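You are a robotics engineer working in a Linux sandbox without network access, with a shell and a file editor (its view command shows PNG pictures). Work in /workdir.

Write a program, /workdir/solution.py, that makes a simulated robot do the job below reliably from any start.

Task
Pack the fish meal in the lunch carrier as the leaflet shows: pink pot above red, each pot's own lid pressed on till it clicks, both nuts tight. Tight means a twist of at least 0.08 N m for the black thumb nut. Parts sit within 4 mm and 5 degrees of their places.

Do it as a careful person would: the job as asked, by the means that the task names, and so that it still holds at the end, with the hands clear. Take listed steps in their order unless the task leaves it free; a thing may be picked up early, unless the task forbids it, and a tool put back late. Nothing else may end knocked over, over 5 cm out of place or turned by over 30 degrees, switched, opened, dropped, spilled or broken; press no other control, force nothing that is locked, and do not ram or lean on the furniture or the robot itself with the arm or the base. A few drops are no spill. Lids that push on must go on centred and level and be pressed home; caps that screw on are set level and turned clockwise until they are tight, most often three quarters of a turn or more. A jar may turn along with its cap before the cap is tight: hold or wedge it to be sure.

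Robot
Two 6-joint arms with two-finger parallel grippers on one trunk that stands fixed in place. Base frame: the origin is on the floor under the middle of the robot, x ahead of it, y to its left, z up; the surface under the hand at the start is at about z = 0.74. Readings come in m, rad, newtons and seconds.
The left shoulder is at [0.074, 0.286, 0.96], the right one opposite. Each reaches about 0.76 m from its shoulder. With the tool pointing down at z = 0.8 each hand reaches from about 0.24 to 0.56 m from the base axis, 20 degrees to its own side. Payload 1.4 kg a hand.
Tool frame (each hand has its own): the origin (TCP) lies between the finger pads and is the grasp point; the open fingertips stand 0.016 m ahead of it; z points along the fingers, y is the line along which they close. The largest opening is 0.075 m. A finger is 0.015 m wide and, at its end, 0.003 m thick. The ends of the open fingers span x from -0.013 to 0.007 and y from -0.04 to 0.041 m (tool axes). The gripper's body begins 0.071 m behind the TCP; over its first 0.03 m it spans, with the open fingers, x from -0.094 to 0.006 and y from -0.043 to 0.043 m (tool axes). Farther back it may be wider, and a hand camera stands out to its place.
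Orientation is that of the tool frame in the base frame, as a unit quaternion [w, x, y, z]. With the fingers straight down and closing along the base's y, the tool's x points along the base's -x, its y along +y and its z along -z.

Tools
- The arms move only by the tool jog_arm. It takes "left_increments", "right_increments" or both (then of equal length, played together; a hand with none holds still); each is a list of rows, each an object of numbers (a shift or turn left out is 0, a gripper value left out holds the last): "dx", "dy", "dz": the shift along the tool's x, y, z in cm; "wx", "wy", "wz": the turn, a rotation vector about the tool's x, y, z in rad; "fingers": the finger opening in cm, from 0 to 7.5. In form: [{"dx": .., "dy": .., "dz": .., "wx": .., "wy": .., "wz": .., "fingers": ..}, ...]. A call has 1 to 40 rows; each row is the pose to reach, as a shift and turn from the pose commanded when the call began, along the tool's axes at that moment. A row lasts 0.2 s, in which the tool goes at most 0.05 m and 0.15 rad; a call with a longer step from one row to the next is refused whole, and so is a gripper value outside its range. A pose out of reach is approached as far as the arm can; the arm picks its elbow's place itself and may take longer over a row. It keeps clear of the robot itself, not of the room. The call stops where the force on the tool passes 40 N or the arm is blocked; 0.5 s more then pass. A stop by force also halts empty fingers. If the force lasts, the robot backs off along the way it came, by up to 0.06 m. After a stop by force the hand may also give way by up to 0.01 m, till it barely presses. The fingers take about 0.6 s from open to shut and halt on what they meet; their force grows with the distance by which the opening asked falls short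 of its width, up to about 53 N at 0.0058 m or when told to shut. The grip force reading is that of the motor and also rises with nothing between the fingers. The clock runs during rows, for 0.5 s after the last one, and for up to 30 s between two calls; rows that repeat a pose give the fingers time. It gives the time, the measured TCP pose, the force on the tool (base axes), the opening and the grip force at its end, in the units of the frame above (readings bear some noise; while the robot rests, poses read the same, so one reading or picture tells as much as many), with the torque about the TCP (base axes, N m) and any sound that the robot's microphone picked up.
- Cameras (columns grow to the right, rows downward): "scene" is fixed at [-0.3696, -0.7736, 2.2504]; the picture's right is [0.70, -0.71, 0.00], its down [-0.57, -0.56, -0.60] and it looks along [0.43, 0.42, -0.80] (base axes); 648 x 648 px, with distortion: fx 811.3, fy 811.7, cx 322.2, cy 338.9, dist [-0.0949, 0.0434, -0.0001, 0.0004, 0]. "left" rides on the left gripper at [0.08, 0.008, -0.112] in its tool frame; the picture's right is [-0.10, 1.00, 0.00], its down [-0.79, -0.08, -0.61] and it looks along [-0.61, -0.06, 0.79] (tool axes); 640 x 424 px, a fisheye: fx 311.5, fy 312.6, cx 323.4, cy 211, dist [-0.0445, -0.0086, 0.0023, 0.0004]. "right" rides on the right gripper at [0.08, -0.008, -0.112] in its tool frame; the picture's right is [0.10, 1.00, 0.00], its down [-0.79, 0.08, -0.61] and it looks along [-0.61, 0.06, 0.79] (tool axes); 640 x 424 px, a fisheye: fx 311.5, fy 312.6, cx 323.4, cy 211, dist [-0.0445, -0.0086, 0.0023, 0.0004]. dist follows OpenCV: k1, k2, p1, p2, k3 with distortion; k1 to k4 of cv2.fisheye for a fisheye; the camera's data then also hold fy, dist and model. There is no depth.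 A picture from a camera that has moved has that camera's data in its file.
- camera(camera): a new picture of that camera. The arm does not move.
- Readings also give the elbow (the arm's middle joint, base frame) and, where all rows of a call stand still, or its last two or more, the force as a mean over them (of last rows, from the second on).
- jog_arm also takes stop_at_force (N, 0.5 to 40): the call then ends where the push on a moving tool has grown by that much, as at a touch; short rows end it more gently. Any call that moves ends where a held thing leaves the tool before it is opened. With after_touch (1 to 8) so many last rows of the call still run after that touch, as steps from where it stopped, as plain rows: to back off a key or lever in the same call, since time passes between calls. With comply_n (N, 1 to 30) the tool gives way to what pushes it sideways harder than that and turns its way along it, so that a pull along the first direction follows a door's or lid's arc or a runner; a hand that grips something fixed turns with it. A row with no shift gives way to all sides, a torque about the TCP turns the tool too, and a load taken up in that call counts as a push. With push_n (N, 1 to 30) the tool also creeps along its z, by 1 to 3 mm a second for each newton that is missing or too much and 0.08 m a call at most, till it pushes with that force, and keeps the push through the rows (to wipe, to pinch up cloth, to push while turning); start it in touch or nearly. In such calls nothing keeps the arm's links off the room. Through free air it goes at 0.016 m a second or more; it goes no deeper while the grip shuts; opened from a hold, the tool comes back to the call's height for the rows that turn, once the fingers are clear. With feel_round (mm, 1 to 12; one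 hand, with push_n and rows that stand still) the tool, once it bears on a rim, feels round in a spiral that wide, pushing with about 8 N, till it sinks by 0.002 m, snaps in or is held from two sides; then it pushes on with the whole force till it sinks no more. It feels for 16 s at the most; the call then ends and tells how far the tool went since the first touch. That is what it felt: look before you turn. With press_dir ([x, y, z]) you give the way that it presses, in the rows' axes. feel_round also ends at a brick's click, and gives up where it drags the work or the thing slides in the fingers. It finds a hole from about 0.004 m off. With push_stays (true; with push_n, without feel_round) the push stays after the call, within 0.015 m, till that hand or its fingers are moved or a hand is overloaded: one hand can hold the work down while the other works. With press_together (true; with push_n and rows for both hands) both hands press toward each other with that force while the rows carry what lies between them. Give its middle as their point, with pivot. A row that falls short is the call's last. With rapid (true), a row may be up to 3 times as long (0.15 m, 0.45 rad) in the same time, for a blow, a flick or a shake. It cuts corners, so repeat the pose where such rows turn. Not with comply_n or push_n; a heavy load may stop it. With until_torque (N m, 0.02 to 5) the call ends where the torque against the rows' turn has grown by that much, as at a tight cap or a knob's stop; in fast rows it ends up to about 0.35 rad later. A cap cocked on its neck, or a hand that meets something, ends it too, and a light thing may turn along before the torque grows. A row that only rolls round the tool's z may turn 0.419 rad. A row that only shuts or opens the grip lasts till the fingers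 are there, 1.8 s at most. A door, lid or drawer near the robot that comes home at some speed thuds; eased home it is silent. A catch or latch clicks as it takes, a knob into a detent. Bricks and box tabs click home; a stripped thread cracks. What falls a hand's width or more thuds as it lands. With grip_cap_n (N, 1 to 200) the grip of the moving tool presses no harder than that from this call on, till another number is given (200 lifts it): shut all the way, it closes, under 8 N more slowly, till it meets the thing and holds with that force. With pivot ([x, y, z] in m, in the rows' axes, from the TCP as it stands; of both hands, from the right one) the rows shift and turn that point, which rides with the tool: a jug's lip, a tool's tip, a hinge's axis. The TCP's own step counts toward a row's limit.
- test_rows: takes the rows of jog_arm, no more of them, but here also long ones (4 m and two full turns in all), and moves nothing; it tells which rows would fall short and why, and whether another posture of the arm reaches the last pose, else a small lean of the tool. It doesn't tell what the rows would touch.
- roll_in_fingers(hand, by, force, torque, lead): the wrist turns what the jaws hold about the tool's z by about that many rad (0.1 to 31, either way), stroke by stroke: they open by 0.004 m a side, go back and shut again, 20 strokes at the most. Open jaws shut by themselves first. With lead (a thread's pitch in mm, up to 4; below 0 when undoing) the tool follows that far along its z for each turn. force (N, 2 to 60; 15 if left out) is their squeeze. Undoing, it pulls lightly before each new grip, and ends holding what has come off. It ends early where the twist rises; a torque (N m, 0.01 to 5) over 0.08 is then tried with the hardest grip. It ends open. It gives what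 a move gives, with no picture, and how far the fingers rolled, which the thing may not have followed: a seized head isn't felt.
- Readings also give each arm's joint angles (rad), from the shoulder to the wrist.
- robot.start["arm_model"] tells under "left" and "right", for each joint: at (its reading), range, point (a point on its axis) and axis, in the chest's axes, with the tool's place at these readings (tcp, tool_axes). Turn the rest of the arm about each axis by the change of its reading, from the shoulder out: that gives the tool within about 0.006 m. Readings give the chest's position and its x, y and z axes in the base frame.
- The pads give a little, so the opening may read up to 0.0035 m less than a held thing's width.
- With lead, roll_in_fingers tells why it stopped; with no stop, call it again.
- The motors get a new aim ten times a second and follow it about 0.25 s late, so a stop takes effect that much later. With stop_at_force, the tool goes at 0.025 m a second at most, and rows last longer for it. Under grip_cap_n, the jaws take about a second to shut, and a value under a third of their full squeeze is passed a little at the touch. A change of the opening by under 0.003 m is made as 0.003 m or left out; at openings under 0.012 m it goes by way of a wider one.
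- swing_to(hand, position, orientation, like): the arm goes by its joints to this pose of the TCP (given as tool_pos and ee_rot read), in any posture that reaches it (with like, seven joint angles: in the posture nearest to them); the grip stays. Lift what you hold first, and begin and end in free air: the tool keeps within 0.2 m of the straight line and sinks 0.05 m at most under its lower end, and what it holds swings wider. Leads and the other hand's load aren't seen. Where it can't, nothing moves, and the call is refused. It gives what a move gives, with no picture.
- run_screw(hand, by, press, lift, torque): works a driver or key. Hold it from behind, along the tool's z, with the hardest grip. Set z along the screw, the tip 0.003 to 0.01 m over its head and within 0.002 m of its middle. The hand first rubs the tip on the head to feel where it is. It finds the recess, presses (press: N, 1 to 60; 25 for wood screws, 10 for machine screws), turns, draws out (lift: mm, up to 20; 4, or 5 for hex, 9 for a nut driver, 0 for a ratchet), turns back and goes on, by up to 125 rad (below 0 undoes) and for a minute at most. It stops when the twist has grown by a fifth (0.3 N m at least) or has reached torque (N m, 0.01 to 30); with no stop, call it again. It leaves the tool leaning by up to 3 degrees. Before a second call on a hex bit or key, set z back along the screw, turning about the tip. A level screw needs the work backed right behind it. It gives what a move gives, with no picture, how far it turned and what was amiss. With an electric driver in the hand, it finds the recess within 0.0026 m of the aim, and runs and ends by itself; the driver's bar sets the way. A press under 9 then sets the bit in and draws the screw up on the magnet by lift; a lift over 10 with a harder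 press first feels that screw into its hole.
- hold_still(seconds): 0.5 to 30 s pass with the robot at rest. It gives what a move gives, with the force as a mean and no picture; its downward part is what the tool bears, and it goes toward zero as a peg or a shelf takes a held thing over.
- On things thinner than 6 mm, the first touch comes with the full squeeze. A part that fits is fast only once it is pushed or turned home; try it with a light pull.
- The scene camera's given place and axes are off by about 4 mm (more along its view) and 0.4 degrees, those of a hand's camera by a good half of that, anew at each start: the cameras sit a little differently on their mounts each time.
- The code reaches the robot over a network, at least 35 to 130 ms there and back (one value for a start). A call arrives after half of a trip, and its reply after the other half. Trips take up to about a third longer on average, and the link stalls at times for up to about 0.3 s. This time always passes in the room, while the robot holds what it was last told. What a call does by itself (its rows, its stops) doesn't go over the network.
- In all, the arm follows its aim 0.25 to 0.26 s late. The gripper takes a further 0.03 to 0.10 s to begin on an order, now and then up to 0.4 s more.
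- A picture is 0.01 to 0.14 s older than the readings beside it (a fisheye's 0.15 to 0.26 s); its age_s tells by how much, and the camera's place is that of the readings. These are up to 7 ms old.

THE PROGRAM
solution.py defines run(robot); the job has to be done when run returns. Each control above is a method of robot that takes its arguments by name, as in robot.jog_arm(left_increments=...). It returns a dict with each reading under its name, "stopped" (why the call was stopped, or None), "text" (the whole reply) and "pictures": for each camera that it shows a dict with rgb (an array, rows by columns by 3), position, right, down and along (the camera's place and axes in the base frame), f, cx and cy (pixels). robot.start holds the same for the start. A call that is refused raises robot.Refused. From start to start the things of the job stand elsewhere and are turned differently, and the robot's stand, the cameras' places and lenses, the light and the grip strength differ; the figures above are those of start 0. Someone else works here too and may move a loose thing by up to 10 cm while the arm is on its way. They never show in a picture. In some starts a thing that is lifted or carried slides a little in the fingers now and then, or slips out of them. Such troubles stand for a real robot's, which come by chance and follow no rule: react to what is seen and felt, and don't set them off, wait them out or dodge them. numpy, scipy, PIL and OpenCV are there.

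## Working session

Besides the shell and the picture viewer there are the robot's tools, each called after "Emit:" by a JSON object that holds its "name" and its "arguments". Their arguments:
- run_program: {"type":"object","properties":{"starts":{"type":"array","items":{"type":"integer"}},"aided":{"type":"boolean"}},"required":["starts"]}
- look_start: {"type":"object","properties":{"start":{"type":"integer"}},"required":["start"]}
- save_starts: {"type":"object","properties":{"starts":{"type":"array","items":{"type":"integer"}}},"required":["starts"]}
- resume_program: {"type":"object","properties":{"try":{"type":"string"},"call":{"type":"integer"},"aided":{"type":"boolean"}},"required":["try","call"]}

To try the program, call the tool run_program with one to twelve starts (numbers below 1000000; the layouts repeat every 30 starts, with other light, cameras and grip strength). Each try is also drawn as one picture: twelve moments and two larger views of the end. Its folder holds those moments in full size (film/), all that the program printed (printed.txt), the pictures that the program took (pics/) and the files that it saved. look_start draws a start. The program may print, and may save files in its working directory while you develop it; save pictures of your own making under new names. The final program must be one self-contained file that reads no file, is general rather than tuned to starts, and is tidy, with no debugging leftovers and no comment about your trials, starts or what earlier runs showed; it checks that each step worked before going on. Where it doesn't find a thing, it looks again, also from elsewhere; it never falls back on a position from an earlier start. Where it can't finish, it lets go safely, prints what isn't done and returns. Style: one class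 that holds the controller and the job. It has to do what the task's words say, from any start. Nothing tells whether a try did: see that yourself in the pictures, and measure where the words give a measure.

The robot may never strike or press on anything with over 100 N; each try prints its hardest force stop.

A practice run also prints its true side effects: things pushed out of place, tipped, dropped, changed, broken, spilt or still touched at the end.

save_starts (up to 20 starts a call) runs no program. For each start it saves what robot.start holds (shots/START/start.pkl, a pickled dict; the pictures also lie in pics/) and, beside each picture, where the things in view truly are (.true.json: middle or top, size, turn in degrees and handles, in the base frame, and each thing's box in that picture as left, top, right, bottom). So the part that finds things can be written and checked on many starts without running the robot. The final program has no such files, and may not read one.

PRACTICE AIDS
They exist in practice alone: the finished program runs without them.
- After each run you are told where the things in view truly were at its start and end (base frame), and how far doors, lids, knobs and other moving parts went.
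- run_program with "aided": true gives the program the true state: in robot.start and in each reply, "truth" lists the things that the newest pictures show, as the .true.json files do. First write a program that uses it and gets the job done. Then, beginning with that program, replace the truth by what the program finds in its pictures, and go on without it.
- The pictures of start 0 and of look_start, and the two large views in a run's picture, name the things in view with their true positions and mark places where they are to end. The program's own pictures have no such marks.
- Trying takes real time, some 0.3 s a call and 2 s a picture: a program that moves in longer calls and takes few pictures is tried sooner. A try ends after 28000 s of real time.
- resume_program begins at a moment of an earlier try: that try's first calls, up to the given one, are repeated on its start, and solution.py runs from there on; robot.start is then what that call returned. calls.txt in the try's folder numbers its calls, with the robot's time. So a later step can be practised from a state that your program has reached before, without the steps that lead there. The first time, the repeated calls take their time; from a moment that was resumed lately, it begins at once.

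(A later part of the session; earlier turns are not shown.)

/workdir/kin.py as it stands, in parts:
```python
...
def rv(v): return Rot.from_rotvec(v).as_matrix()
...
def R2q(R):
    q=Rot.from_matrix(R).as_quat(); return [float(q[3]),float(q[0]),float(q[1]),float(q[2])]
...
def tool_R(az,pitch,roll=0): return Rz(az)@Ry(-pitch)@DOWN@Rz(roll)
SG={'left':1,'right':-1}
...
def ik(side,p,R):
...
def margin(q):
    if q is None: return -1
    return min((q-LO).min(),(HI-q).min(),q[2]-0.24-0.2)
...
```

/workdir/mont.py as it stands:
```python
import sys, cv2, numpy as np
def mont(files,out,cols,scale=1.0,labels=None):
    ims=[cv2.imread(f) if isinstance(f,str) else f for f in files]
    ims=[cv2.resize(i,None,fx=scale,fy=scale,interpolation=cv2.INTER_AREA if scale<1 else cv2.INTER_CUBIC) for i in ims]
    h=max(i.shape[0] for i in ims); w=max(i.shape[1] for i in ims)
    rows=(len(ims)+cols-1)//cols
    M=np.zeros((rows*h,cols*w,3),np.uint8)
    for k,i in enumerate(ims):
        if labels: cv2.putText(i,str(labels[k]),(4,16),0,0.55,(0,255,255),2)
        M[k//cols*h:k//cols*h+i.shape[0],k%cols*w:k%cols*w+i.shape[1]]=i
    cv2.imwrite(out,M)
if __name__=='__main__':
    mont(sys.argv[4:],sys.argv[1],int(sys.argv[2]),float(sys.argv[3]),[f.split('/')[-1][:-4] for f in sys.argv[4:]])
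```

View /workdir/tmp/a.png

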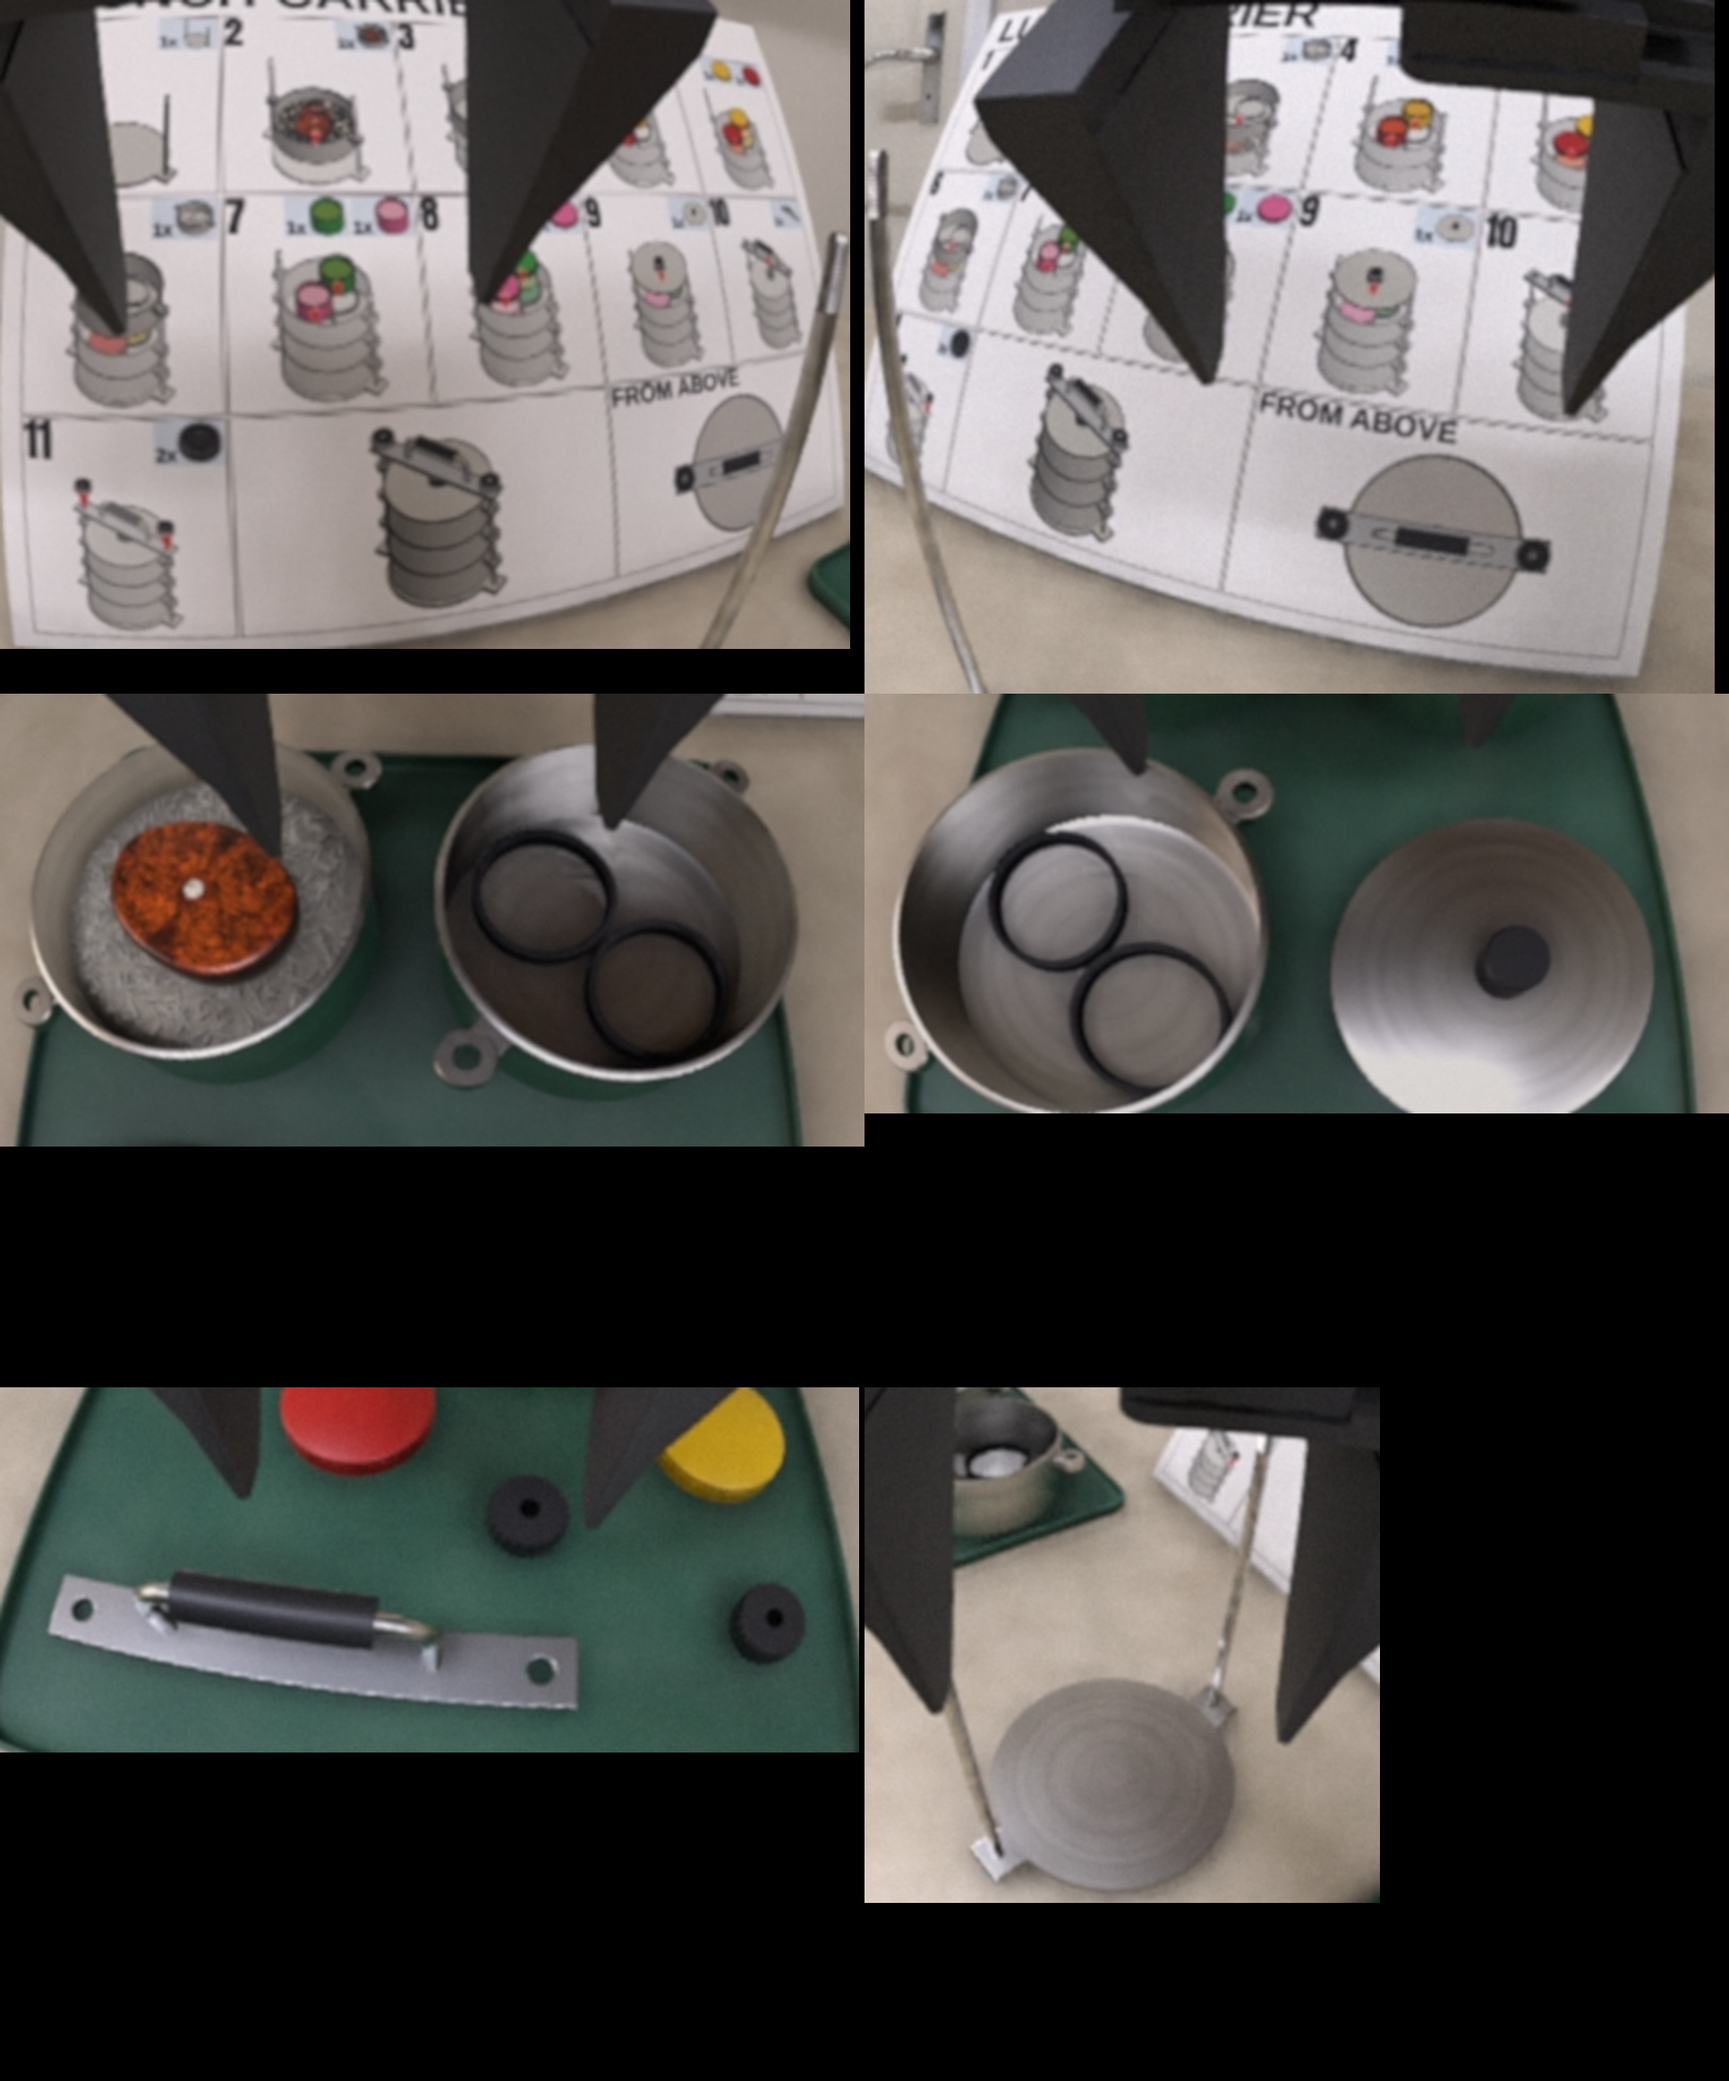

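```bash
cd /workdir; cat > vis.py <<'E'
import numpy as np, cv2, json, os, glob
from kin import *
class Cam:
    def __init__(s,d):
        s.d=d; s.p=np.array(d['position'],float); R=np.array([d['right'],d['down'],d['along']],float).T
        u,_,v=np.linalg.svd(R); s.R=u@v
        s.f=np.array([d['f'],d['fy']]); s.c=np.array([d['cx'],d['cy']]); s.k=np.array(d['dist']); s.fish=d['model']=='fisheye'
        s.rgb=d.get('rgb')
    def pix(s,X):
        k=s.k
        if s.fish:
            r=np.hypot(X[...,0],X[...,1])+1e-12; t=np.arctan2(r,X[...,2]); t2=t*t
            return X[...,:2]*(t*(1+t2*(k[0]+t2*(k[1]+t2*(k[2]+t2*k[3]))))/r)[...,None]*s.f+s.c
        x=X[...,0]/X[...,2];y=X[...,1]/X[...,2];r2=x*x+y*y;g=1+r2*(k[0]+r2*(k[1]+r2*k[4]))
        return np.stack([x*g+2*k[2]*x*y+k[3]*(r2+2*x*x),y*g+k[2]*(r2+2*y*y)+2*k[3]*x*y],-1)*s.f+s.c
    def proj(s,P): return s.pix((np.asarray(P)-s.p)@s.R)
    def rayc(s,uv):
        m=(np.asarray(uv,float)-s.c)/s.f; td=np.linalg.norm(m,axis=-1)+1e-12; t=td.copy(); k=s.k
        for _ in range(8):
            t2=t*t; t=td/((1+t2*(k[0]+t2*(k[1]+t2*(k[2]+t2*k[3])))) if s.fish else (1+t2*(k[0]+t2*k[1])))
        if not s.fish: t=np.arctan(t)
        return np.concatenate([m*(np.sin(t)/td)[...,None],np.cos(t)[...,None]],-1)
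    def ray(s,uv): return s.rayc(uv)@s.R.T
    def hit(s,uv,z):
        d=s.ray(uv); return s.p+d*((z-s.p[2])/d[...,2])[...,None]
def load(f):
    d=json.load(open(f[:-4]+'.json')); d['rgb']=cv2.imread(f)[...,::-1].copy(); return Cam(d)
def circ(c,r,z,n=60):
    a=np.linspace(0,2*np.pi,n,endpoint=False); return np.stack([c[0]+r*np.cos(a),c[1]+r*np.sin(a),np.full(n,z)],-1)
def truth(i):
    T={}
    for c in ['scene','left','right']:
        for t in json.load(open(f'/workdir/shots/{i}/pics/000_{c}.true.json'))['things']: T[(t['name'],tuple(t['centre']))]=t
    return list(T.values())
def dots(im,uv,col,s=1):
    for u in uv:
        if np.isfinite(u).all() and abs(u).max()<5000: cv2.circle(im,tuple(np.round(((u+.5)*s-.5)*16).astype(int)),12,col,-1,cv2.LINE_AA,4)
E
python - <<'E'
from vis import *
from mont import mont
T=truth(0); ims=[]
for n in ['016_left','019_left','031_right','039_right']:
    c=load(f'runs/004_start0/pics/{n}.png'); im=c.rgb[...,::-1].copy()
    for t in T:
        if 'handle' in t['name']: continue
        z=t['foot_top_z'][0]+0.003 if 'frame' in t['name'] or 'cover' in t['name'] else t['foot_top_z'][1]
        dots(im,c.proj(circ(t['centre'],t['size'][1]/2,z)),(0,255,255))
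    ims.append(im[::-1,::-1].copy())
mont(ims,'tmp/a.png',2,1.0)
E
```

```text
(no output)
```

View /workdir/tmp/a.png

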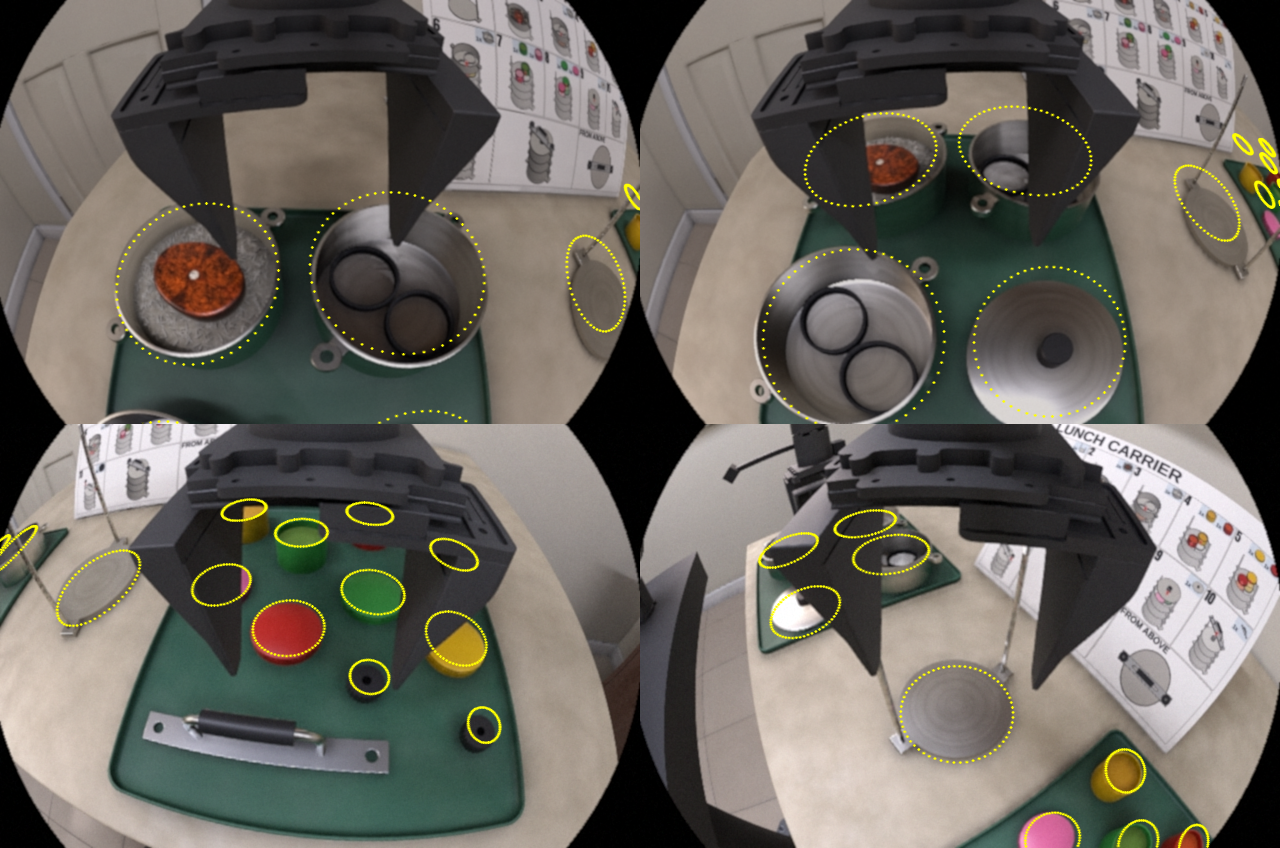

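```bash
cd /workdir; cat > solution.py <<'E'
import sys,time,os,pickle
sys.path.insert(0,'/workdir')
from kin import *
def run(robot):
    log=[]; rng=np.random.default_rng(1)
    def sw(h,p,R,pic=True):
        try: r=robot.swing_to(hand=h,position=list(map(float,p)),orientation=R2q(R))
        except robot.Refused as e: print('ref',e); return
        if r['stopped']: print(r['stopped'])
        if pic:
            r=robot.hold_still(seconds=0.6); c=robot.camera(camera=h)
            log.append(dict(h=h,p=p,R=R,r={k:v for k,v in r.items() if k!='pictures'},pic=dict(c['pictures'][h])))
    fr=[t for t in robot.start['truth'] if 'frame' in t['name']][0]['centre']
    for h,o in (('right','left'),('left','right')):
        s=SG[h]
        sw(o,[0.25,-s*0.5,1.0],tool_R(-s*0.7,0),False)
        n=0
        while n<36:
            tgt=np.array([fr[0]-0.03,s*0.3,0.75])+rng.uniform(-1,1,3)*[0.08,0.12,0]
            if n>=26: tgt=np.array([fr[0]-0.03,-0.0,0.75])+rng.uniform(-1,1,3)*[0.05,0.15,0]
            az=rng.uniform(-1.6,1.6)
            R=rv(np.r_[rng.uniform(-0.4,0.4,2),0])@tool_R(az,0.05)
            d=R@[-0.3,0,0.95]; z=rng.uniform(0.97,1.12)
            pc=tgt+d*(z-0.75)/d[2]; p=pc-R@[0.08,0,-0.112]
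            if p[2]<0.87 or (np.hypot(*(p-fr)[:2])<0.26 and p[2]<0.99) or p[0]>0.52 or p[0]<0.24: continue
            if (n<26 and p[1]*s<0.18) or (n>=26 and p[2]<0.99) : continue
            q=ik(h,p,R)
            if margin(q)<0.03: continue
            if n==26: sw(h,[0.35,s*0.25,1.0],tool_R(0,0),False)
            sw(h,p,R); n+=1
        sw(h,[0.35,s*0.25,1.0],tool_R(0,0),False)
    pickle.dump(log,open('log.pkl','wb'))
E
```

```text
(no output)
```

Emit:
{"name": "run_program", "arguments": {"starts": [0,12], "aided": true}}

```text
start 0: the program ran to its end; ended at 206 s after 222 calls; force stops 0; side effects: none; picture: runs/005_start0/film.png
truly, at the start (base frame, m): carrier frame middle [0.461, 0.009, 0.833], turned -172.0 degrees; rice tier middle [0.511, 0.416, 0.769], turned -47.0 degrees; cup tier middle [0.507, 0.274, 0.769], turned -47.0 degrees; cup tier middle [0.351, 0.421, 0.769], turned -47.0 degrees; red dip pot middle [0.55, -0.298, 0.76], turned -89.0 degrees; yellow dip pot middle [0.547, -0.165, 0.76], turned -89.0 degrees; pink dip pot middle [0.494, -0.377, 0.76], turned -122.0 degrees; green dip pot middle [0.504, -0.233, 0.76], turned -89.0 degrees; round carrier cover middle [0.347, 0.279, 0.754], turned -92.0 degrees; carrier handle middle [0.319, -0.231, 0.765], turned -89.0 degrees; red dip lid middle [0.409, -0.235, 0.749], turned -89.0 degrees; yellow dip lid middle [0.412, -0.368, 0.749], turned -89.0 degrees; pink dip lid middle [0.452, -0.167, 0.749], turned -89.0 degrees; green dip lid middle [0.455, -0.3, 0.749], turned -89.0 degrees; black thumb nut middle [0.335, -0.375, 0.751], turned 131.0 degrees; black thumb nut middle [0.368, -0.295, 0.751], turned -72.0 degrees
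truly, at the end (base frame, m): carrier frame middle [0.461, 0.009, 0.833], turned -172.0 degrees; rice tier middle [0.511, 0.416, 0.769], turned -47.0 degrees; cup tier middle [0.507, 0.274, 0.769], turned -47.0 degrees; cup tier middle [0.351, 0.421, 0.769], turned -47.0 degrees; red dip pot middle [0.55, -0.298, 0.76], turned -89.0 degrees; yellow dip pot middle [0.547, -0.165, 0.76], turned -89.0 degrees; pink dip pot middle [0.494, -0.377, 0.76], turned -122.0 degrees; green dip pot middle [0.504, -0.233, 0.76], turned -89.0 degrees; round carrier cover middle [0.347, 0.279, 0.754], turned -92.0 degrees; carrier handle middle [0.319, -0.231, 0.765], turned -89.0 degrees; red dip lid middle [0.409, -0.235, 0.749], turned -89.0 degrees; yellow dip lid middle [0.412, -0.368, 0.749], turned -89.0 degrees; pink dip lid middle [0.452, -0.167, 0.749], turned -89.0 degrees; green dip lid middle [0.455, -0.3, 0.749], turned -89.0 degrees; black thumb nut middle [0.335, -0.375, 0.751], turned 131.0 degrees; black thumb nut middle [0.368, -0.295, 0.751], turned -72.0 degrees

start 12: the program ran to its end; ended at 184 s after 222 calls; force stops 0; side effects: none; picture: runs/005_start12/film.png
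truly, at the start (base frame, m): carrier frame middle [0.463, -0.008, 0.833], turned 177.0 degrees; rice tier middle [0.472, 0.404, 0.769], turned -49.0 degrees; cup tier middle [0.462, 0.263, 0.769], turned -49.0 degrees; cup tier middle [0.313, 0.416, 0.769], turned -49.0 degrees; red dip pot middle [0.507, -0.303, 0.76], turned -90.0 degrees; yellow dip pot middle [0.606, -0.275, 0.756], turned -162.0 degrees; pink dip pot middle [0.462, -0.37, 0.76], turned -90.0 degrees; green dip pot middle [0.462, -0.237, 0.76], turned -90.0 degrees; round carrier cover middle [0.303, 0.274, 0.754], turned -94.0 degrees; carrier handle middle [0.277, -0.23, 0.765], turned -90.0 degrees; red dip lid middle [0.367, -0.237, 0.749], turned -90.0 degrees; yellow dip lid middle [0.367, -0.37, 0.749], turned -90.0 degrees; pink dip lid middle [0.412, -0.17, 0.749], turned -90.0 degrees; green dip lid middle [0.412, -0.303, 0.749], turned -90.0 degrees; black thumb nut middle [0.196, -0.247, 0.747], turned -157.0 degrees; black thumb nut middle [0.257, -0.37, 0.751], turned -90.0 degrees
truly, at the end (base frame, m): carrier frame middle [0.463, -0.008, 0.833], turned 177.0 degrees; rice tier middle [0.472, 0.404, 0.769], turned -49.0 degrees; cup tier middle [0.462, 0.263, 0.769], turned -49.0 degrees; cup tier middle [0.313, 0.416, 0.769], turned -49.0 degrees; red dip pot middle [0.507, -0.303, 0.76], turned -90.0 degrees; yellow dip pot middle [0.606, -0.275, 0.756], turned -162.0 degrees; pink dip pot middle [0.462, -0.37, 0.76], turned -90.0 degrees; green dip pot middle [0.462, -0.237, 0.76], turned -90.0 degrees; round carrier cover middle [0.303, 0.274, 0.754], turned -94.0 degrees; carrier handle middle [0.277, -0.23, 0.765], turned -90.0 degrees; red dip lid middle [0.367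, -0.237, 0.749], turned -90.0 degrees; yellow dip lid middle [0.367, -0.37, 0.749], turned -90.0 degrees; pink dip lid middle [0.412, -0.17, 0.749], turned -90.0 degrees; green dip lid middle [0.412, -0.303, 0.749], turned -90.0 degrees; black thumb nut middle [0.196, -0.247, 0.747], turned -157.0 degrees; black thumb nut middle [0.257, -0.37, 0.751], turned -90.0 degrees
```

```bash
cd /workdir; python - <<'E'
from vis import *
from mont import mont
import pickle
ims=[]
for run in ['005_start0','005_start12']:
  L=pickle.load(open(f'runs/{run}/log.pkl','rb'))
  for h in ['left','right']:
    A=np.array([l['pic']['rgb'] for l in L if l['h']==h]).astype(np.float32)
    m=np.percentile(A.max(-1),80,axis=0); md=np.median(A,0)
    mask=(m<95).astype(np.uint8); np.save(f'tmp/mask_{run}_{h}.npy',mask)
    im=np.clip(md*1.8,0,255).astype(np.uint8)[...,::-1].copy()
    cs,_=cv2.findContours(mask,cv2.RETR_LIST,cv2.CHAIN_APPROX_NONE); cv2.drawContours(im,cs,-1,(0,0,255),1)
    ims.append(im)
    l=[l for l in L if l['h']==h]
    c=Cam(l[0]['pic']); print(h,c.f,c.c,c.k)
    E=[];C=[]
    for x in l:
        c=Cam(x['pic']); R=q2R(x['r'][h+'_ee_rot']); p=np.array(x['r'][h+'_tool_pos'])
        C.append(np.r_[(c.p-p)@R*1000,np.degrees(Rot.from_matrix(R.T@c.R).as_euler('ZYX'))])
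        E.append(np.r_[np.delete(x['r'][h+'_joint angles'],2)-ik(h,x['p'],x['R']),p-x['p']]*1000)
    np.set_printoptions(precision=2,suppress=True,linewidth=200)
    print(np.mean(C,0),np.std(C,0)); print('cmd err',np.mean(E,0),np.std(E,0))
mont(ims,'tmp/a.png',2,1.0)
E
```

```text
left [311.5 312.6] [323.4 211. ] [-0.0445 -0.0086  0.0023  0.0004]
[  79.62    7.65 -111.3    95.54    0.04  -37.74] [0.22 0.25 0.19 0.03 0.05 0.06]
cmd err [-0.53  0.64 -0.76 -0.7   0.12 -0.63  0.36  0.29  0.22] [2.14 4.92 5.35 4.98 3.62 4.55 1.21 1.04 1.03]
right [311.5 312.6] [323.4 211. ] [-0.04 -0.01  0.    0.  ]
[  79.29   -8.14 -111.6    84.34    0.04  -37.76] [0.41 0.26 0.17 0.04 0.05 0.06]
cmd err [ 0.74  1.03 -0.12 -0.32  0.02  0.42  0.03  0.23 -0.08] [2.06 6.72 5.53 5.6  4.07 3.89 0.91 0.88 1.51]
left [311.5 312.6] [323.4 211. ] [-0.04 -0.01  0.    0.  ]
[  79.46    7.96 -111.16   95.63   -0.02  -37.7 ] [0.32 0.27 0.17 0.05 0.05 0.06]
cmd err [-0.08  0.92 -0.07 -0.71  0.28  0.89  0.17 -0.01 -0.25] [2.49 5.14 5.47 6.9  4.63 4.16 1.13 1.13 1.47]
right [311.5 312.6] [323.4 211. ] [-0.04 -0.01  0.    0.  ]
[  79.62   -7.32 -111.52   84.44   -0.02  -37.7 ] [0.62 0.26 0.25 0.05 0.06 0.05]
cmd err [ 0.22  1.09 -0.84  0.12  0.08  0.41  0.24  0.12 -0.03] [2.36 6.38 6.08 5.6  4.25 3.38 0.77 0.78 1.35]
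```

View /workdir/tmp/a.png

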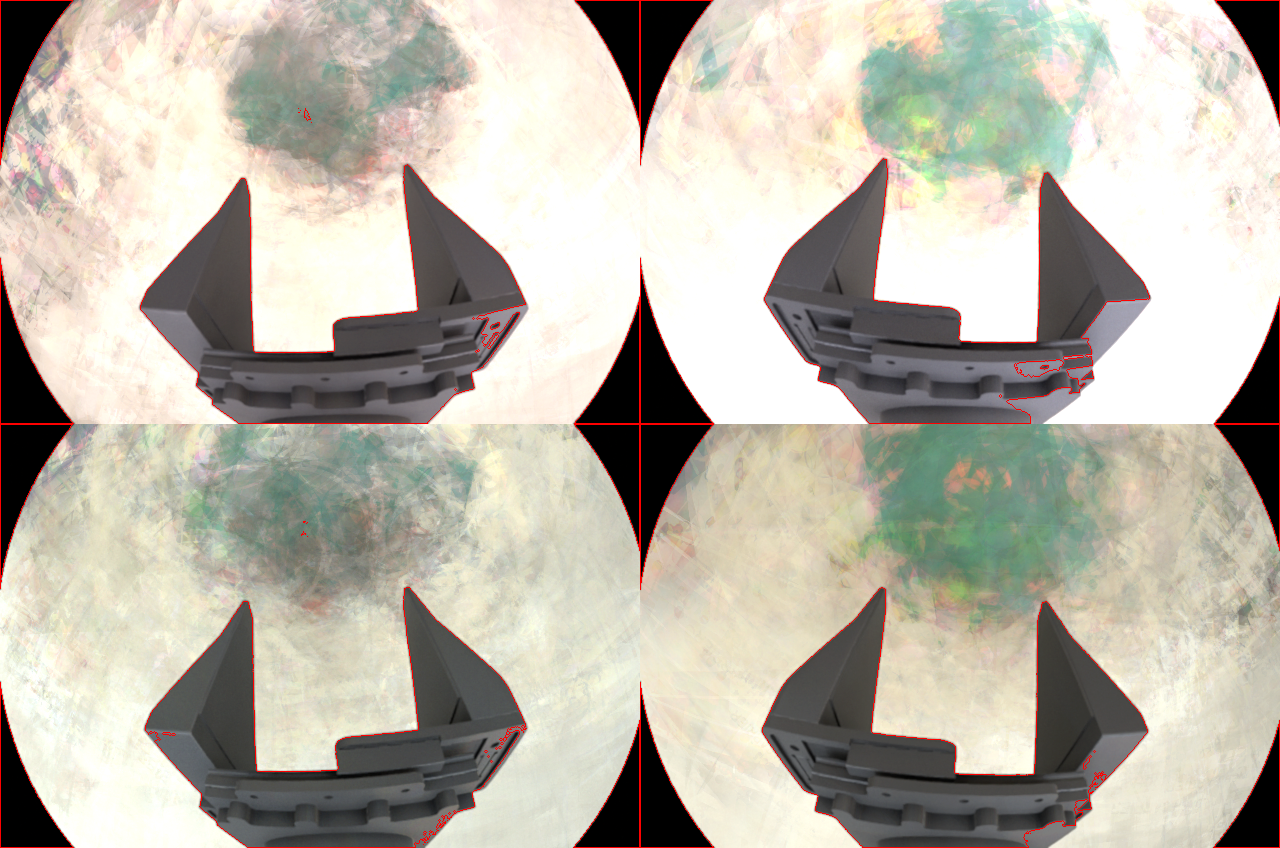

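```bash
cd /workdir; cat > pose0.py <<'E'
from vis import *
import pickle,sys
from scipy.ndimage import map_coordinates
from scipy.optimize import least_squares
def cyl(c,r,z0,z1,cp,n=40):
    a=np.linspace(0,2*np.pi,n,endpoint=False); N=np.stack([np.cos(a),np.sin(a),0*a],-1)
    P=np.array([c[0],c[1],z1])+r*N; near=((cp-P)*N).sum(1)>0; P[near,2]=z0
    return P,np.stack([-N[:,1],N[:,0],0*a],-1),N
def feat(rgb):
    f=cv2.GaussianBlur(rgb.astype(np.float32),(0,0),0.7); return f
def samp(im,uv): return cv2.remap(im,uv[...,0].astype(np.float32),uv[...,1].astype(np.float32),cv2.INTER_LINEAR,borderMode=cv2.BORDER_REPLICATE)
def model(T,cp):
    P=[];D=[];K=[]
    for k,t in enumerate(T):
        n=t['name'];z0,z1=t['foot_top_z']
        if 'lid' in n: p,d,_=cyl(t['centre'],0.027,z0,z1-0.0007,cp)
        elif 'pot' in n: p,d,_=cyl(t['centre'],0.024,z0,z1,cp)
        elif 'nut' in n: p,d,_=cyl(t['centre'],0.0127,z0,z1,cp,20)
        elif 'tier' in n: p,d,_=cyl(t['centre'],0.061,z1,z1,cp,70)
        elif 'cover' in n: p,d,_=cyl(t['centre'],0.0615,z0+.005,z0+0.007,cp,70)
        elif 'frame' in n: p,d,_=cyl(t['centre'],0.063,z0,z0+0.004,cp,70)
        else: continue
        P.append(p);D.append(d);K+= [k]*len(p)
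    return np.concatenate(P),np.concatenate(D),np.array(K)
def fit(c,T,mask,p0,R0,Ls,G):
    p,R=p0.copy(),R0.copy()
    P0,D0,K0=model(T,p)
    for L in Ls:
        X=(P0-p)@R; uv=c.pix(X)
        ok=(np.abs(uv-[320,212])<[316,208]).all(1)&(X[:,2]>0.02)&(np.linalg.norm(X,axis=1)<0.6)
        ok[ok]=mask[uv[ok,1].astype(int),uv[ok,0].astype(int)]==0
        if ok.sum()<40: return None
        P,D,uv=P0[ok],D0[ok],uv[ok]
        t=c.pix((P+D*1e-4-p)@R)-uv; t/=np.linalg.norm(t,axis=1)[:,None]; n=np.stack([t[:,1],-t[:,0]],1)
        s=np.arange(-L-1,L+1.01,0.5); pr=samp(G,uv[:,None]+n[:,None]*s[None,:,None])
        g=np.linalg.norm(pr[:,2:]-pr[:,:-2],axis=-1); s=s[1:-1]
        gw=g*np.exp(-(s/L)**2*0.7); i=np.clip(gw.argmax(1),1,len(s)-2); r=np.arange(len(i))
        a,b,cc=g[r,i-1],g[r,i],g[r,i+1]; off=s[i]+0.5*np.clip(0.5*(a-cc)/(a-2*b+cc-1e-9),-1,1)
        w0=np.minimum(b/0.04,1)*((b>=a)&(b>=cc)); tgt=uv+n*off[:,None]
        for it in range(3):
            X=(P-p)@R; u=c.pix(X); res=((tgt-u)*n).sum(1); J=[]
            for k in range(3):
                e=np.zeros(3);e[k]=1e-5
                J.append(((c.pix((P-p-e)@R)-u)*n).sum(1)/1e-5)
            for k in range(3):
                e=np.zeros(3);e[k]=1e-5
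                J.append(((c.pix((P-p)@(rv(e)@R))-u)*n).sum(1)/1e-5)
            J=np.array(J).T; w=w0/(1+(res/(L*0.2+0.1))**2)
            H=J.T@(J*w[:,None]); d=np.linalg.solve(H+np.diag([1/.02**2]*3+[1/.1**2]*3)*L,J.T@(w*res)); p=p+d[:3]; R=rv(d[3:])@R
    return p,R,(w0*(np.abs(res)<0.8)).mean(),np.linalg.inv(H+1e-6*np.eye(6))*0.4**2*6,uv,tgt,K0[ok]
def G_of(rgb):
    f=feat(rgb); l=np.log(f+12); m=l.mean(-1,keepdims=True)
    return np.concatenate([(l-m)*1.0,m*0.35],-1).astype(np.float32)
if __name__=='__main__':
  for run in sys.argv[1:]:
    L=pickle.load(open(f'runs/{run}/log.pkl','rb')); T=truth(int(run.split('start')[1])); rng=np.random.default_rng(0); out=[]
    last={}
    for i,l in enumerate(L):
        h=l['h']; c=Cam(l['pic']); mask=cv2.dilate(np.load(f'tmp/mask_{run}_{h}.npy'),np.ones((9,9))); mask[:160,100:540]=0
        G=G_of(c.rgb); best=None; tcp=np.array(l['r'][h+'_tool_pos'])
        for k in range(14):
            dp,dR=last.get(h,(np.zeros(3),np.eye(3)))
            E=rv(rng.normal(0,0.03,3)*(k>0))
            f=fit(c,T,mask,tcp+E@(c.p+c.R@dp-tcp)+rng.normal(0,0.004,3)*(k>0),E@c.R@dR,[16,12,8,6,4,3,2,2],G)
            if f and (best is None or f[2]>best[2]): best=f
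            if best and best[2]>0.6 and k>=2: break
        out.append(best)
        if best and best[2]>0.5: last[h]=((best[0]-c.p)@c.R,c.R.T@best[1])
    pickle.dump(out,open(f'tmp/pose_{run}.pkl','wb'))
    print(run,' '.join('%.2f'%o[2] if o else '-' for o in out))
E
time python pose0.py 005_start0 005_start12
cat > fitkin.py <<'E'
from vis import *
import pickle,sys
from scipy.optimize import least_squares
np.set_printoptions(precision=2,suppress=True,linewidth=220)
def data(run,h):
    L=pickle.load(open(f'runs/{run}/log.pkl','rb')); O=pickle.load(open(f'tmp/pose_{run}.pkl','rb')); D=[]
    for l,o in zip(L,O):
        if l['h']!=h or o is None or o[2]<0.45: continue
        c=Cam(l['pic']); R=q2R(l['r'][h+'_ee_rot']); p=np.array(l['r'][h+'_tool_pos'])
        D.append(dict(q=ik(h,p,R),p=p,R=R,cp=(c.p-p)@R,cR=R.T@c.R,tp=o[0],tR=o[1],C=o[3],qc=ik(h,l['p'],l['R'])))
    return D
if __name__=='__main__':
  for run in ['005_start0','005_start12']:
    for h in ['left','right']:
        D=data(run,h)
        def res(x,raw=False):
            out=[]
            for d in D:
                p,R=fk(h,d['q']+x[:6]); cp=p+R@(d['cp']+x[6:9]); cR=R@rv(x[9:12])@d['cR']
                e=np.r_[d['tp']-cp-x[12:15],Rot.from_matrix(d['tR']@cR.T).as_rotvec()]
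                out.append(e if raw else np.linalg.solve(np.linalg.cholesky(d['C']+np.diag([.0005**2]*3+[.003**2]*3)),e))
            return np.array(out) if raw else np.r_[np.ravel(out),x[6:9]/.002,x[9:12]/.005,x[12:]/.002]
        s=least_squares(res,np.zeros(15),loss='soft_l1'); x=s.x
        print(run,h,len(D),'dq deg',np.degrees(x[:6]),'cam',x[6:9]*1e3,np.degrees(x[9:12]),'base',x[12:]*1e3)
        for xx in (0*x,x):
            e=res(xx,True); print('   rms mm',np.sqrt(np.mean(e[:,:3]**2,0))*1e3,'deg',np.degrees(np.sqrt(np.mean(e[:,3:]**2,0))))
        print('   meas sd',np.median([np.sqrt(np.diag(d['C'])) for d in D],0)*[1e3,1e3,1e3,57,57,57])
E
python fitkin.py
```

```text
005_start0 0.46 0.45 0.48 0.36 0.41 0.45 0.44 0.46 0.48 0.36 0.45 0.45 0.52 0.47 0.33 0.47 0.40 0.49 0.46 0.39 0.46 0.59 0.43 0.45 0.43 0.45 0.49 0.39 0.48 0.45 0.44 0.43 0.52 0.48 0.49 0.42 0.46 0.44 0.50 0.44 0.39 0.45 0.43 0.45 0.45 0.50 0.38 0.49 0.43 0.52 0.46 0.47 0.42 0.39 0.41 0.43 0.45 0.52 0.43 0.47 0.42 0.44 0.54 0.38 0.44 0.48 0.50 0.51 0.38 0.48 0.48 0.42
005_start12 0.51 0.44 0.42 0.40 0.38 0.42 0.43 0.53 0.52 0.45 0.46 0.41 0.48 0.45 0.43 0.42 0.46 0.48 0.41 0.49 0.60 0.48 0.40 0.40 0.42 0.44 0.48 0.50 0.20 0.59 0.46 0.47 0.38 0.48 0.47 0.44 0.26 0.50 0.52 0.44 0.53 0.21 0.50 0.42 0.47 0.62 0.51 0.57 0.57 0.22 0.40 0.57 0.56 0.54 0.55 0.21 0.18 0.46 0.18 0.22 0.52 0.54 0.27 0.21 0.17 0.23 0.18 0.28 0.59 0.53 0.48 0.50
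005_start0 left 17 dq deg [-0.46  0.24  0.25 -2.11 -1.54  4.27] cam [-1.02 -0.14 -2.71] [-0.12  0.02  0.  ] base [-5.01  2.6   1.05]
   rms mm [8.84 4.85 6.67] deg [2.68 1.34 4.38]
   rms mm [4.7  3.56 4.38] deg [0.53 0.82 0.56]
   meas sd [1.33 0.87 0.99 0.1  0.22 0.1 ]
005_start0 right 19 dq deg [ 0.21  0.37  0.8   0.66  0.04 -0.98] cam [-3.33  0.32 -4.9 ] [ 0.09 -0.07 -0.01] base [ 9.66  0.11 -0.12]
   rms mm [10.67  3.54  3.8 ] deg [1.08 1.86 1.12]
   rms mm [8.75 2.33 2.57] deg [0.49 1.83 0.29]
   meas sd [1.82 1.21 1.36 0.19 0.34 0.12]
005_start12 left 20 dq deg [-0.54  0.31  0.88  2.93 -2.44  2.2 ] cam [-1.84 -0.68 -3.43] [ 0.07 -0.05  0.02] base [17.68  3.88 -0.37]
   rms mm [11.88  5.37  6.91] deg [3.19 4.02 2.48]
   rms mm [2.88 2.98 2.61] deg [0.55 0.6  0.22]
   meas sd [0.95 0.94 0.66 0.16 0.21 0.09]
005_start12 right 17 dq deg [0.23 0.08 0.73 1.35 0.82 1.87] cam [-2.43  1.02 -1.76] [ 0.23  0.07 -0.04] base [10.69 -1.73 -1.47]
   rms mm [8.78 3.33 2.49] deg [1.37 1.93 1.71]
   rms mm [5.57 2.44 2.62] deg [0.42 1.1  0.21]
   meas sd [1.33 1.08 0.99 0.18 0.22 0.1 ]
real	0m27.132s
user	0m26.969s
sys	0m0.221s
```

```bash
cd /workdir; python - <<'E'
from vis import *
from mont import mont
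import pickle
run='005_start0'
L=pickle.load(open(f'runs/{run}/log.pkl','rb')); O=pickle.load(open(f'tmp/pose_{run}.pkl','rb'))
ims=[]
for i in [1,5,40,45]:
    im=cv2.resize(L[i]['pic']['rgb'][:260,80:560,::-1],None,fx=2,fy=2,interpolation=cv2.INTER_CUBIC)
    dots(im,O[i][4]-[80,0],(0,255,255),2); dots(im,O[i][5]-[80,0],(255,0,255),2)
    ims.append(im)
mont(ims,'tmp/a.png',2,1.0)
E
```

```text
(no output)
```

View /workdir/tmp/a.png

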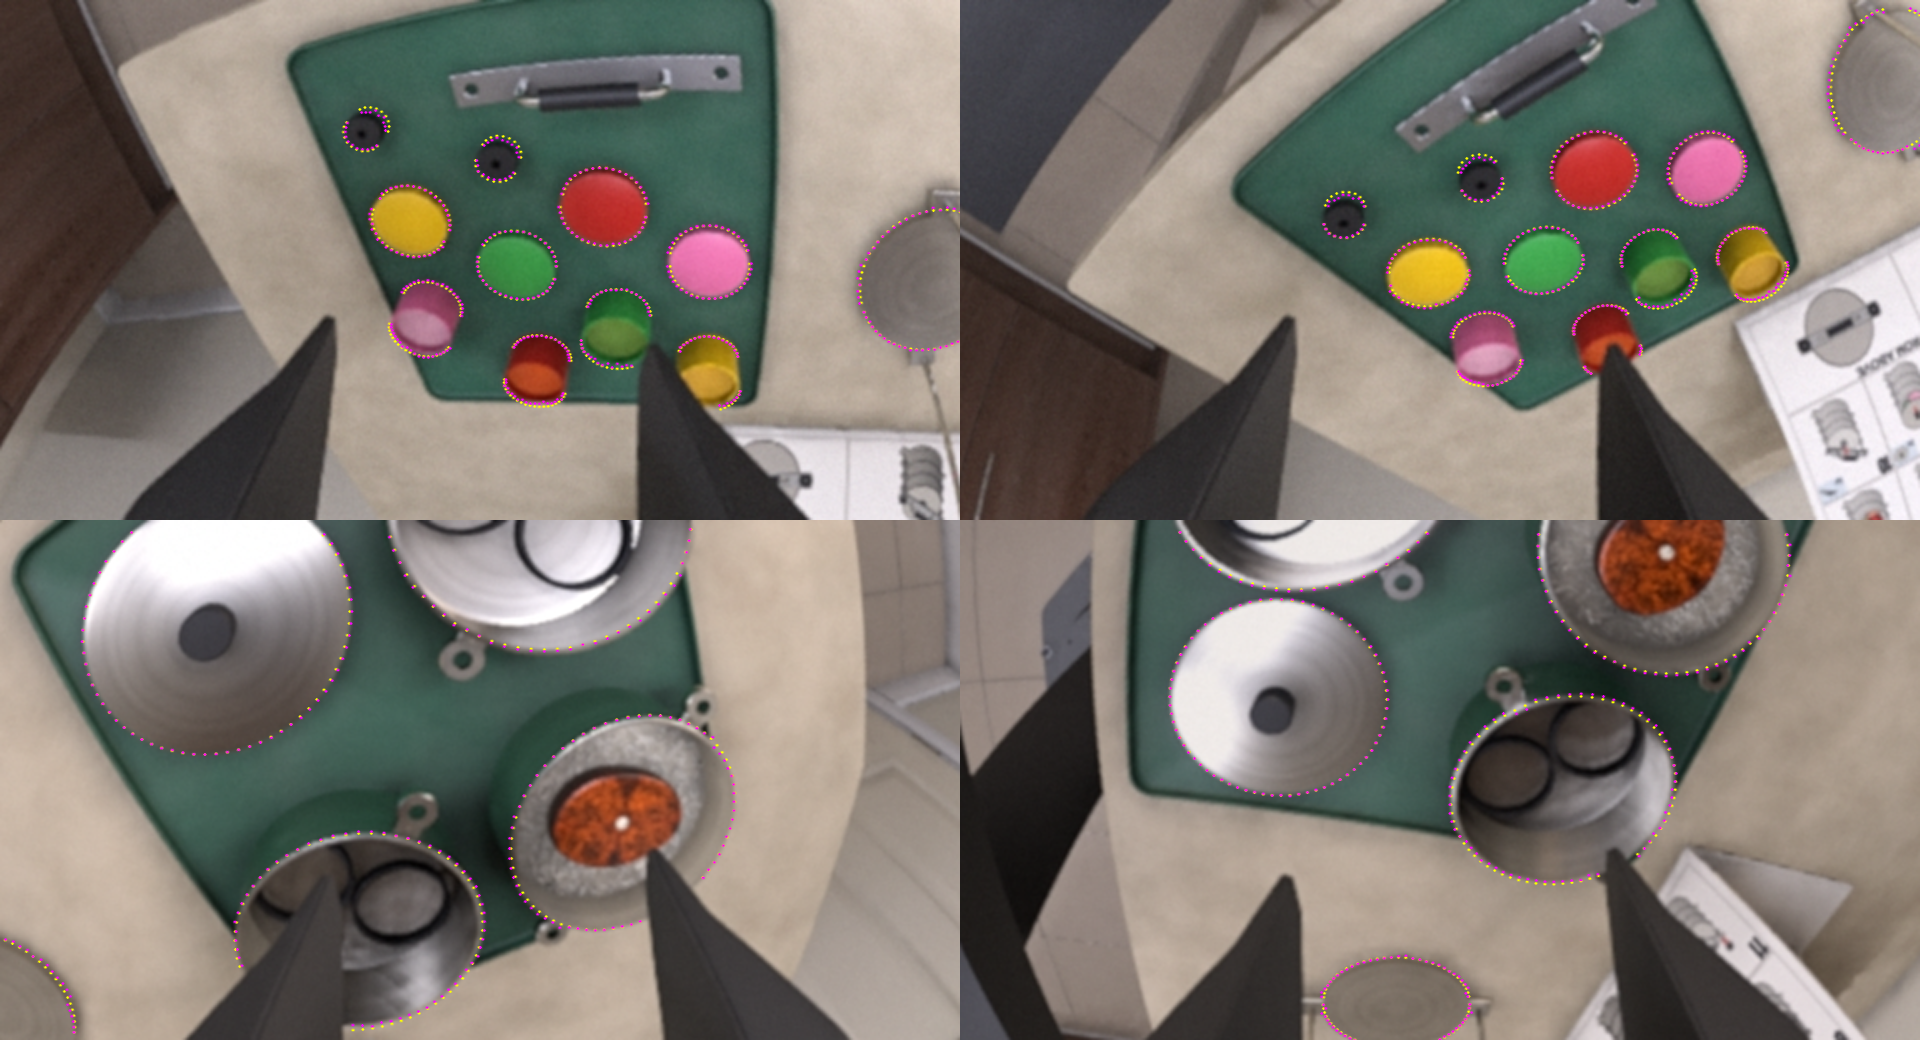

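```bash
cd /workdir; sed -i 's/o\[2\]<0.45/o[2]<0.34/' fitkin.py; python - <<'E'
from fitkin import *
import matplotlib
E
cat > plot.py <<'E'
import numpy as np,cv2
def panel(series,title,w=320,h=200,yl=None):
    im=np.full((h,w,3),255,np.uint8); X=np.concatenate([s[0] for s in series]);Y=np.concatenate([s[1] for s in series])
    x0,x1=X.min(),X.max()+1e-9; y0,y1=yl or (Y.min(),Y.max()+1e-9)
    cols=[(0,0,220),(220,0,0),(0,150,0),(0,0,0),(200,0,200),(0,160,200)]
    for s,c in zip(series,cols):
        for x,y in zip(*s[:2]): cv2.circle(im,(int(8+(x-x0)/(x1-x0)*(w-16)),int(h-8-(y-y0)/(y1-y0)*(h-30))),2,c,-1)
    cv2.putText(im,f'{title} x[{x0:.2f},{x1:.2f}] y[{y0:.2f},{y1:.2f}]',(2,12),0,0.38,(0,0,0),1); cv2.rectangle(im,(0,0),(w-1,h-1),(150,150,150))
    return im
E
python - <<'E'
from fitkin import *
from plot import panel
from mont import mont
ims=[]
for run in ['005_start0','005_start12']:
    for h in ['left','right']:
        D=data(run,h); Q=[];DQ=[];dirn=[]
        for d in D:
            R=d['tR']@d['cR'].T; p=d['tp']-R@d['cp']; q=ik(h,p,R)
            if q is None: continue
            Q.append(d['q']);DQ.append(np.degrees(q-d['q']));dirn.append(d['qc']-d['q'])
        Q,DQ,dirn=map(np.array,(Q,DQ,dirn))
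        for j in range(6):
            m=dirn[:,j]>0; x=Q[:,j] if j!=3 else Q[:,1]+Q[:,2]+Q[:,3]-np.pi
            ims.append(panel([(x[m],DQ[m,j]),(x[~m],DQ[~m,j])],f'{h[0]} j{j}'))
mont(ims,'tmp/a.png',6)
E
```

```text
Traceback (most recent call last):
  File "<stdin>", line 2, in <module>
ModuleNotFoundError: No module named 'matplotlib'
```

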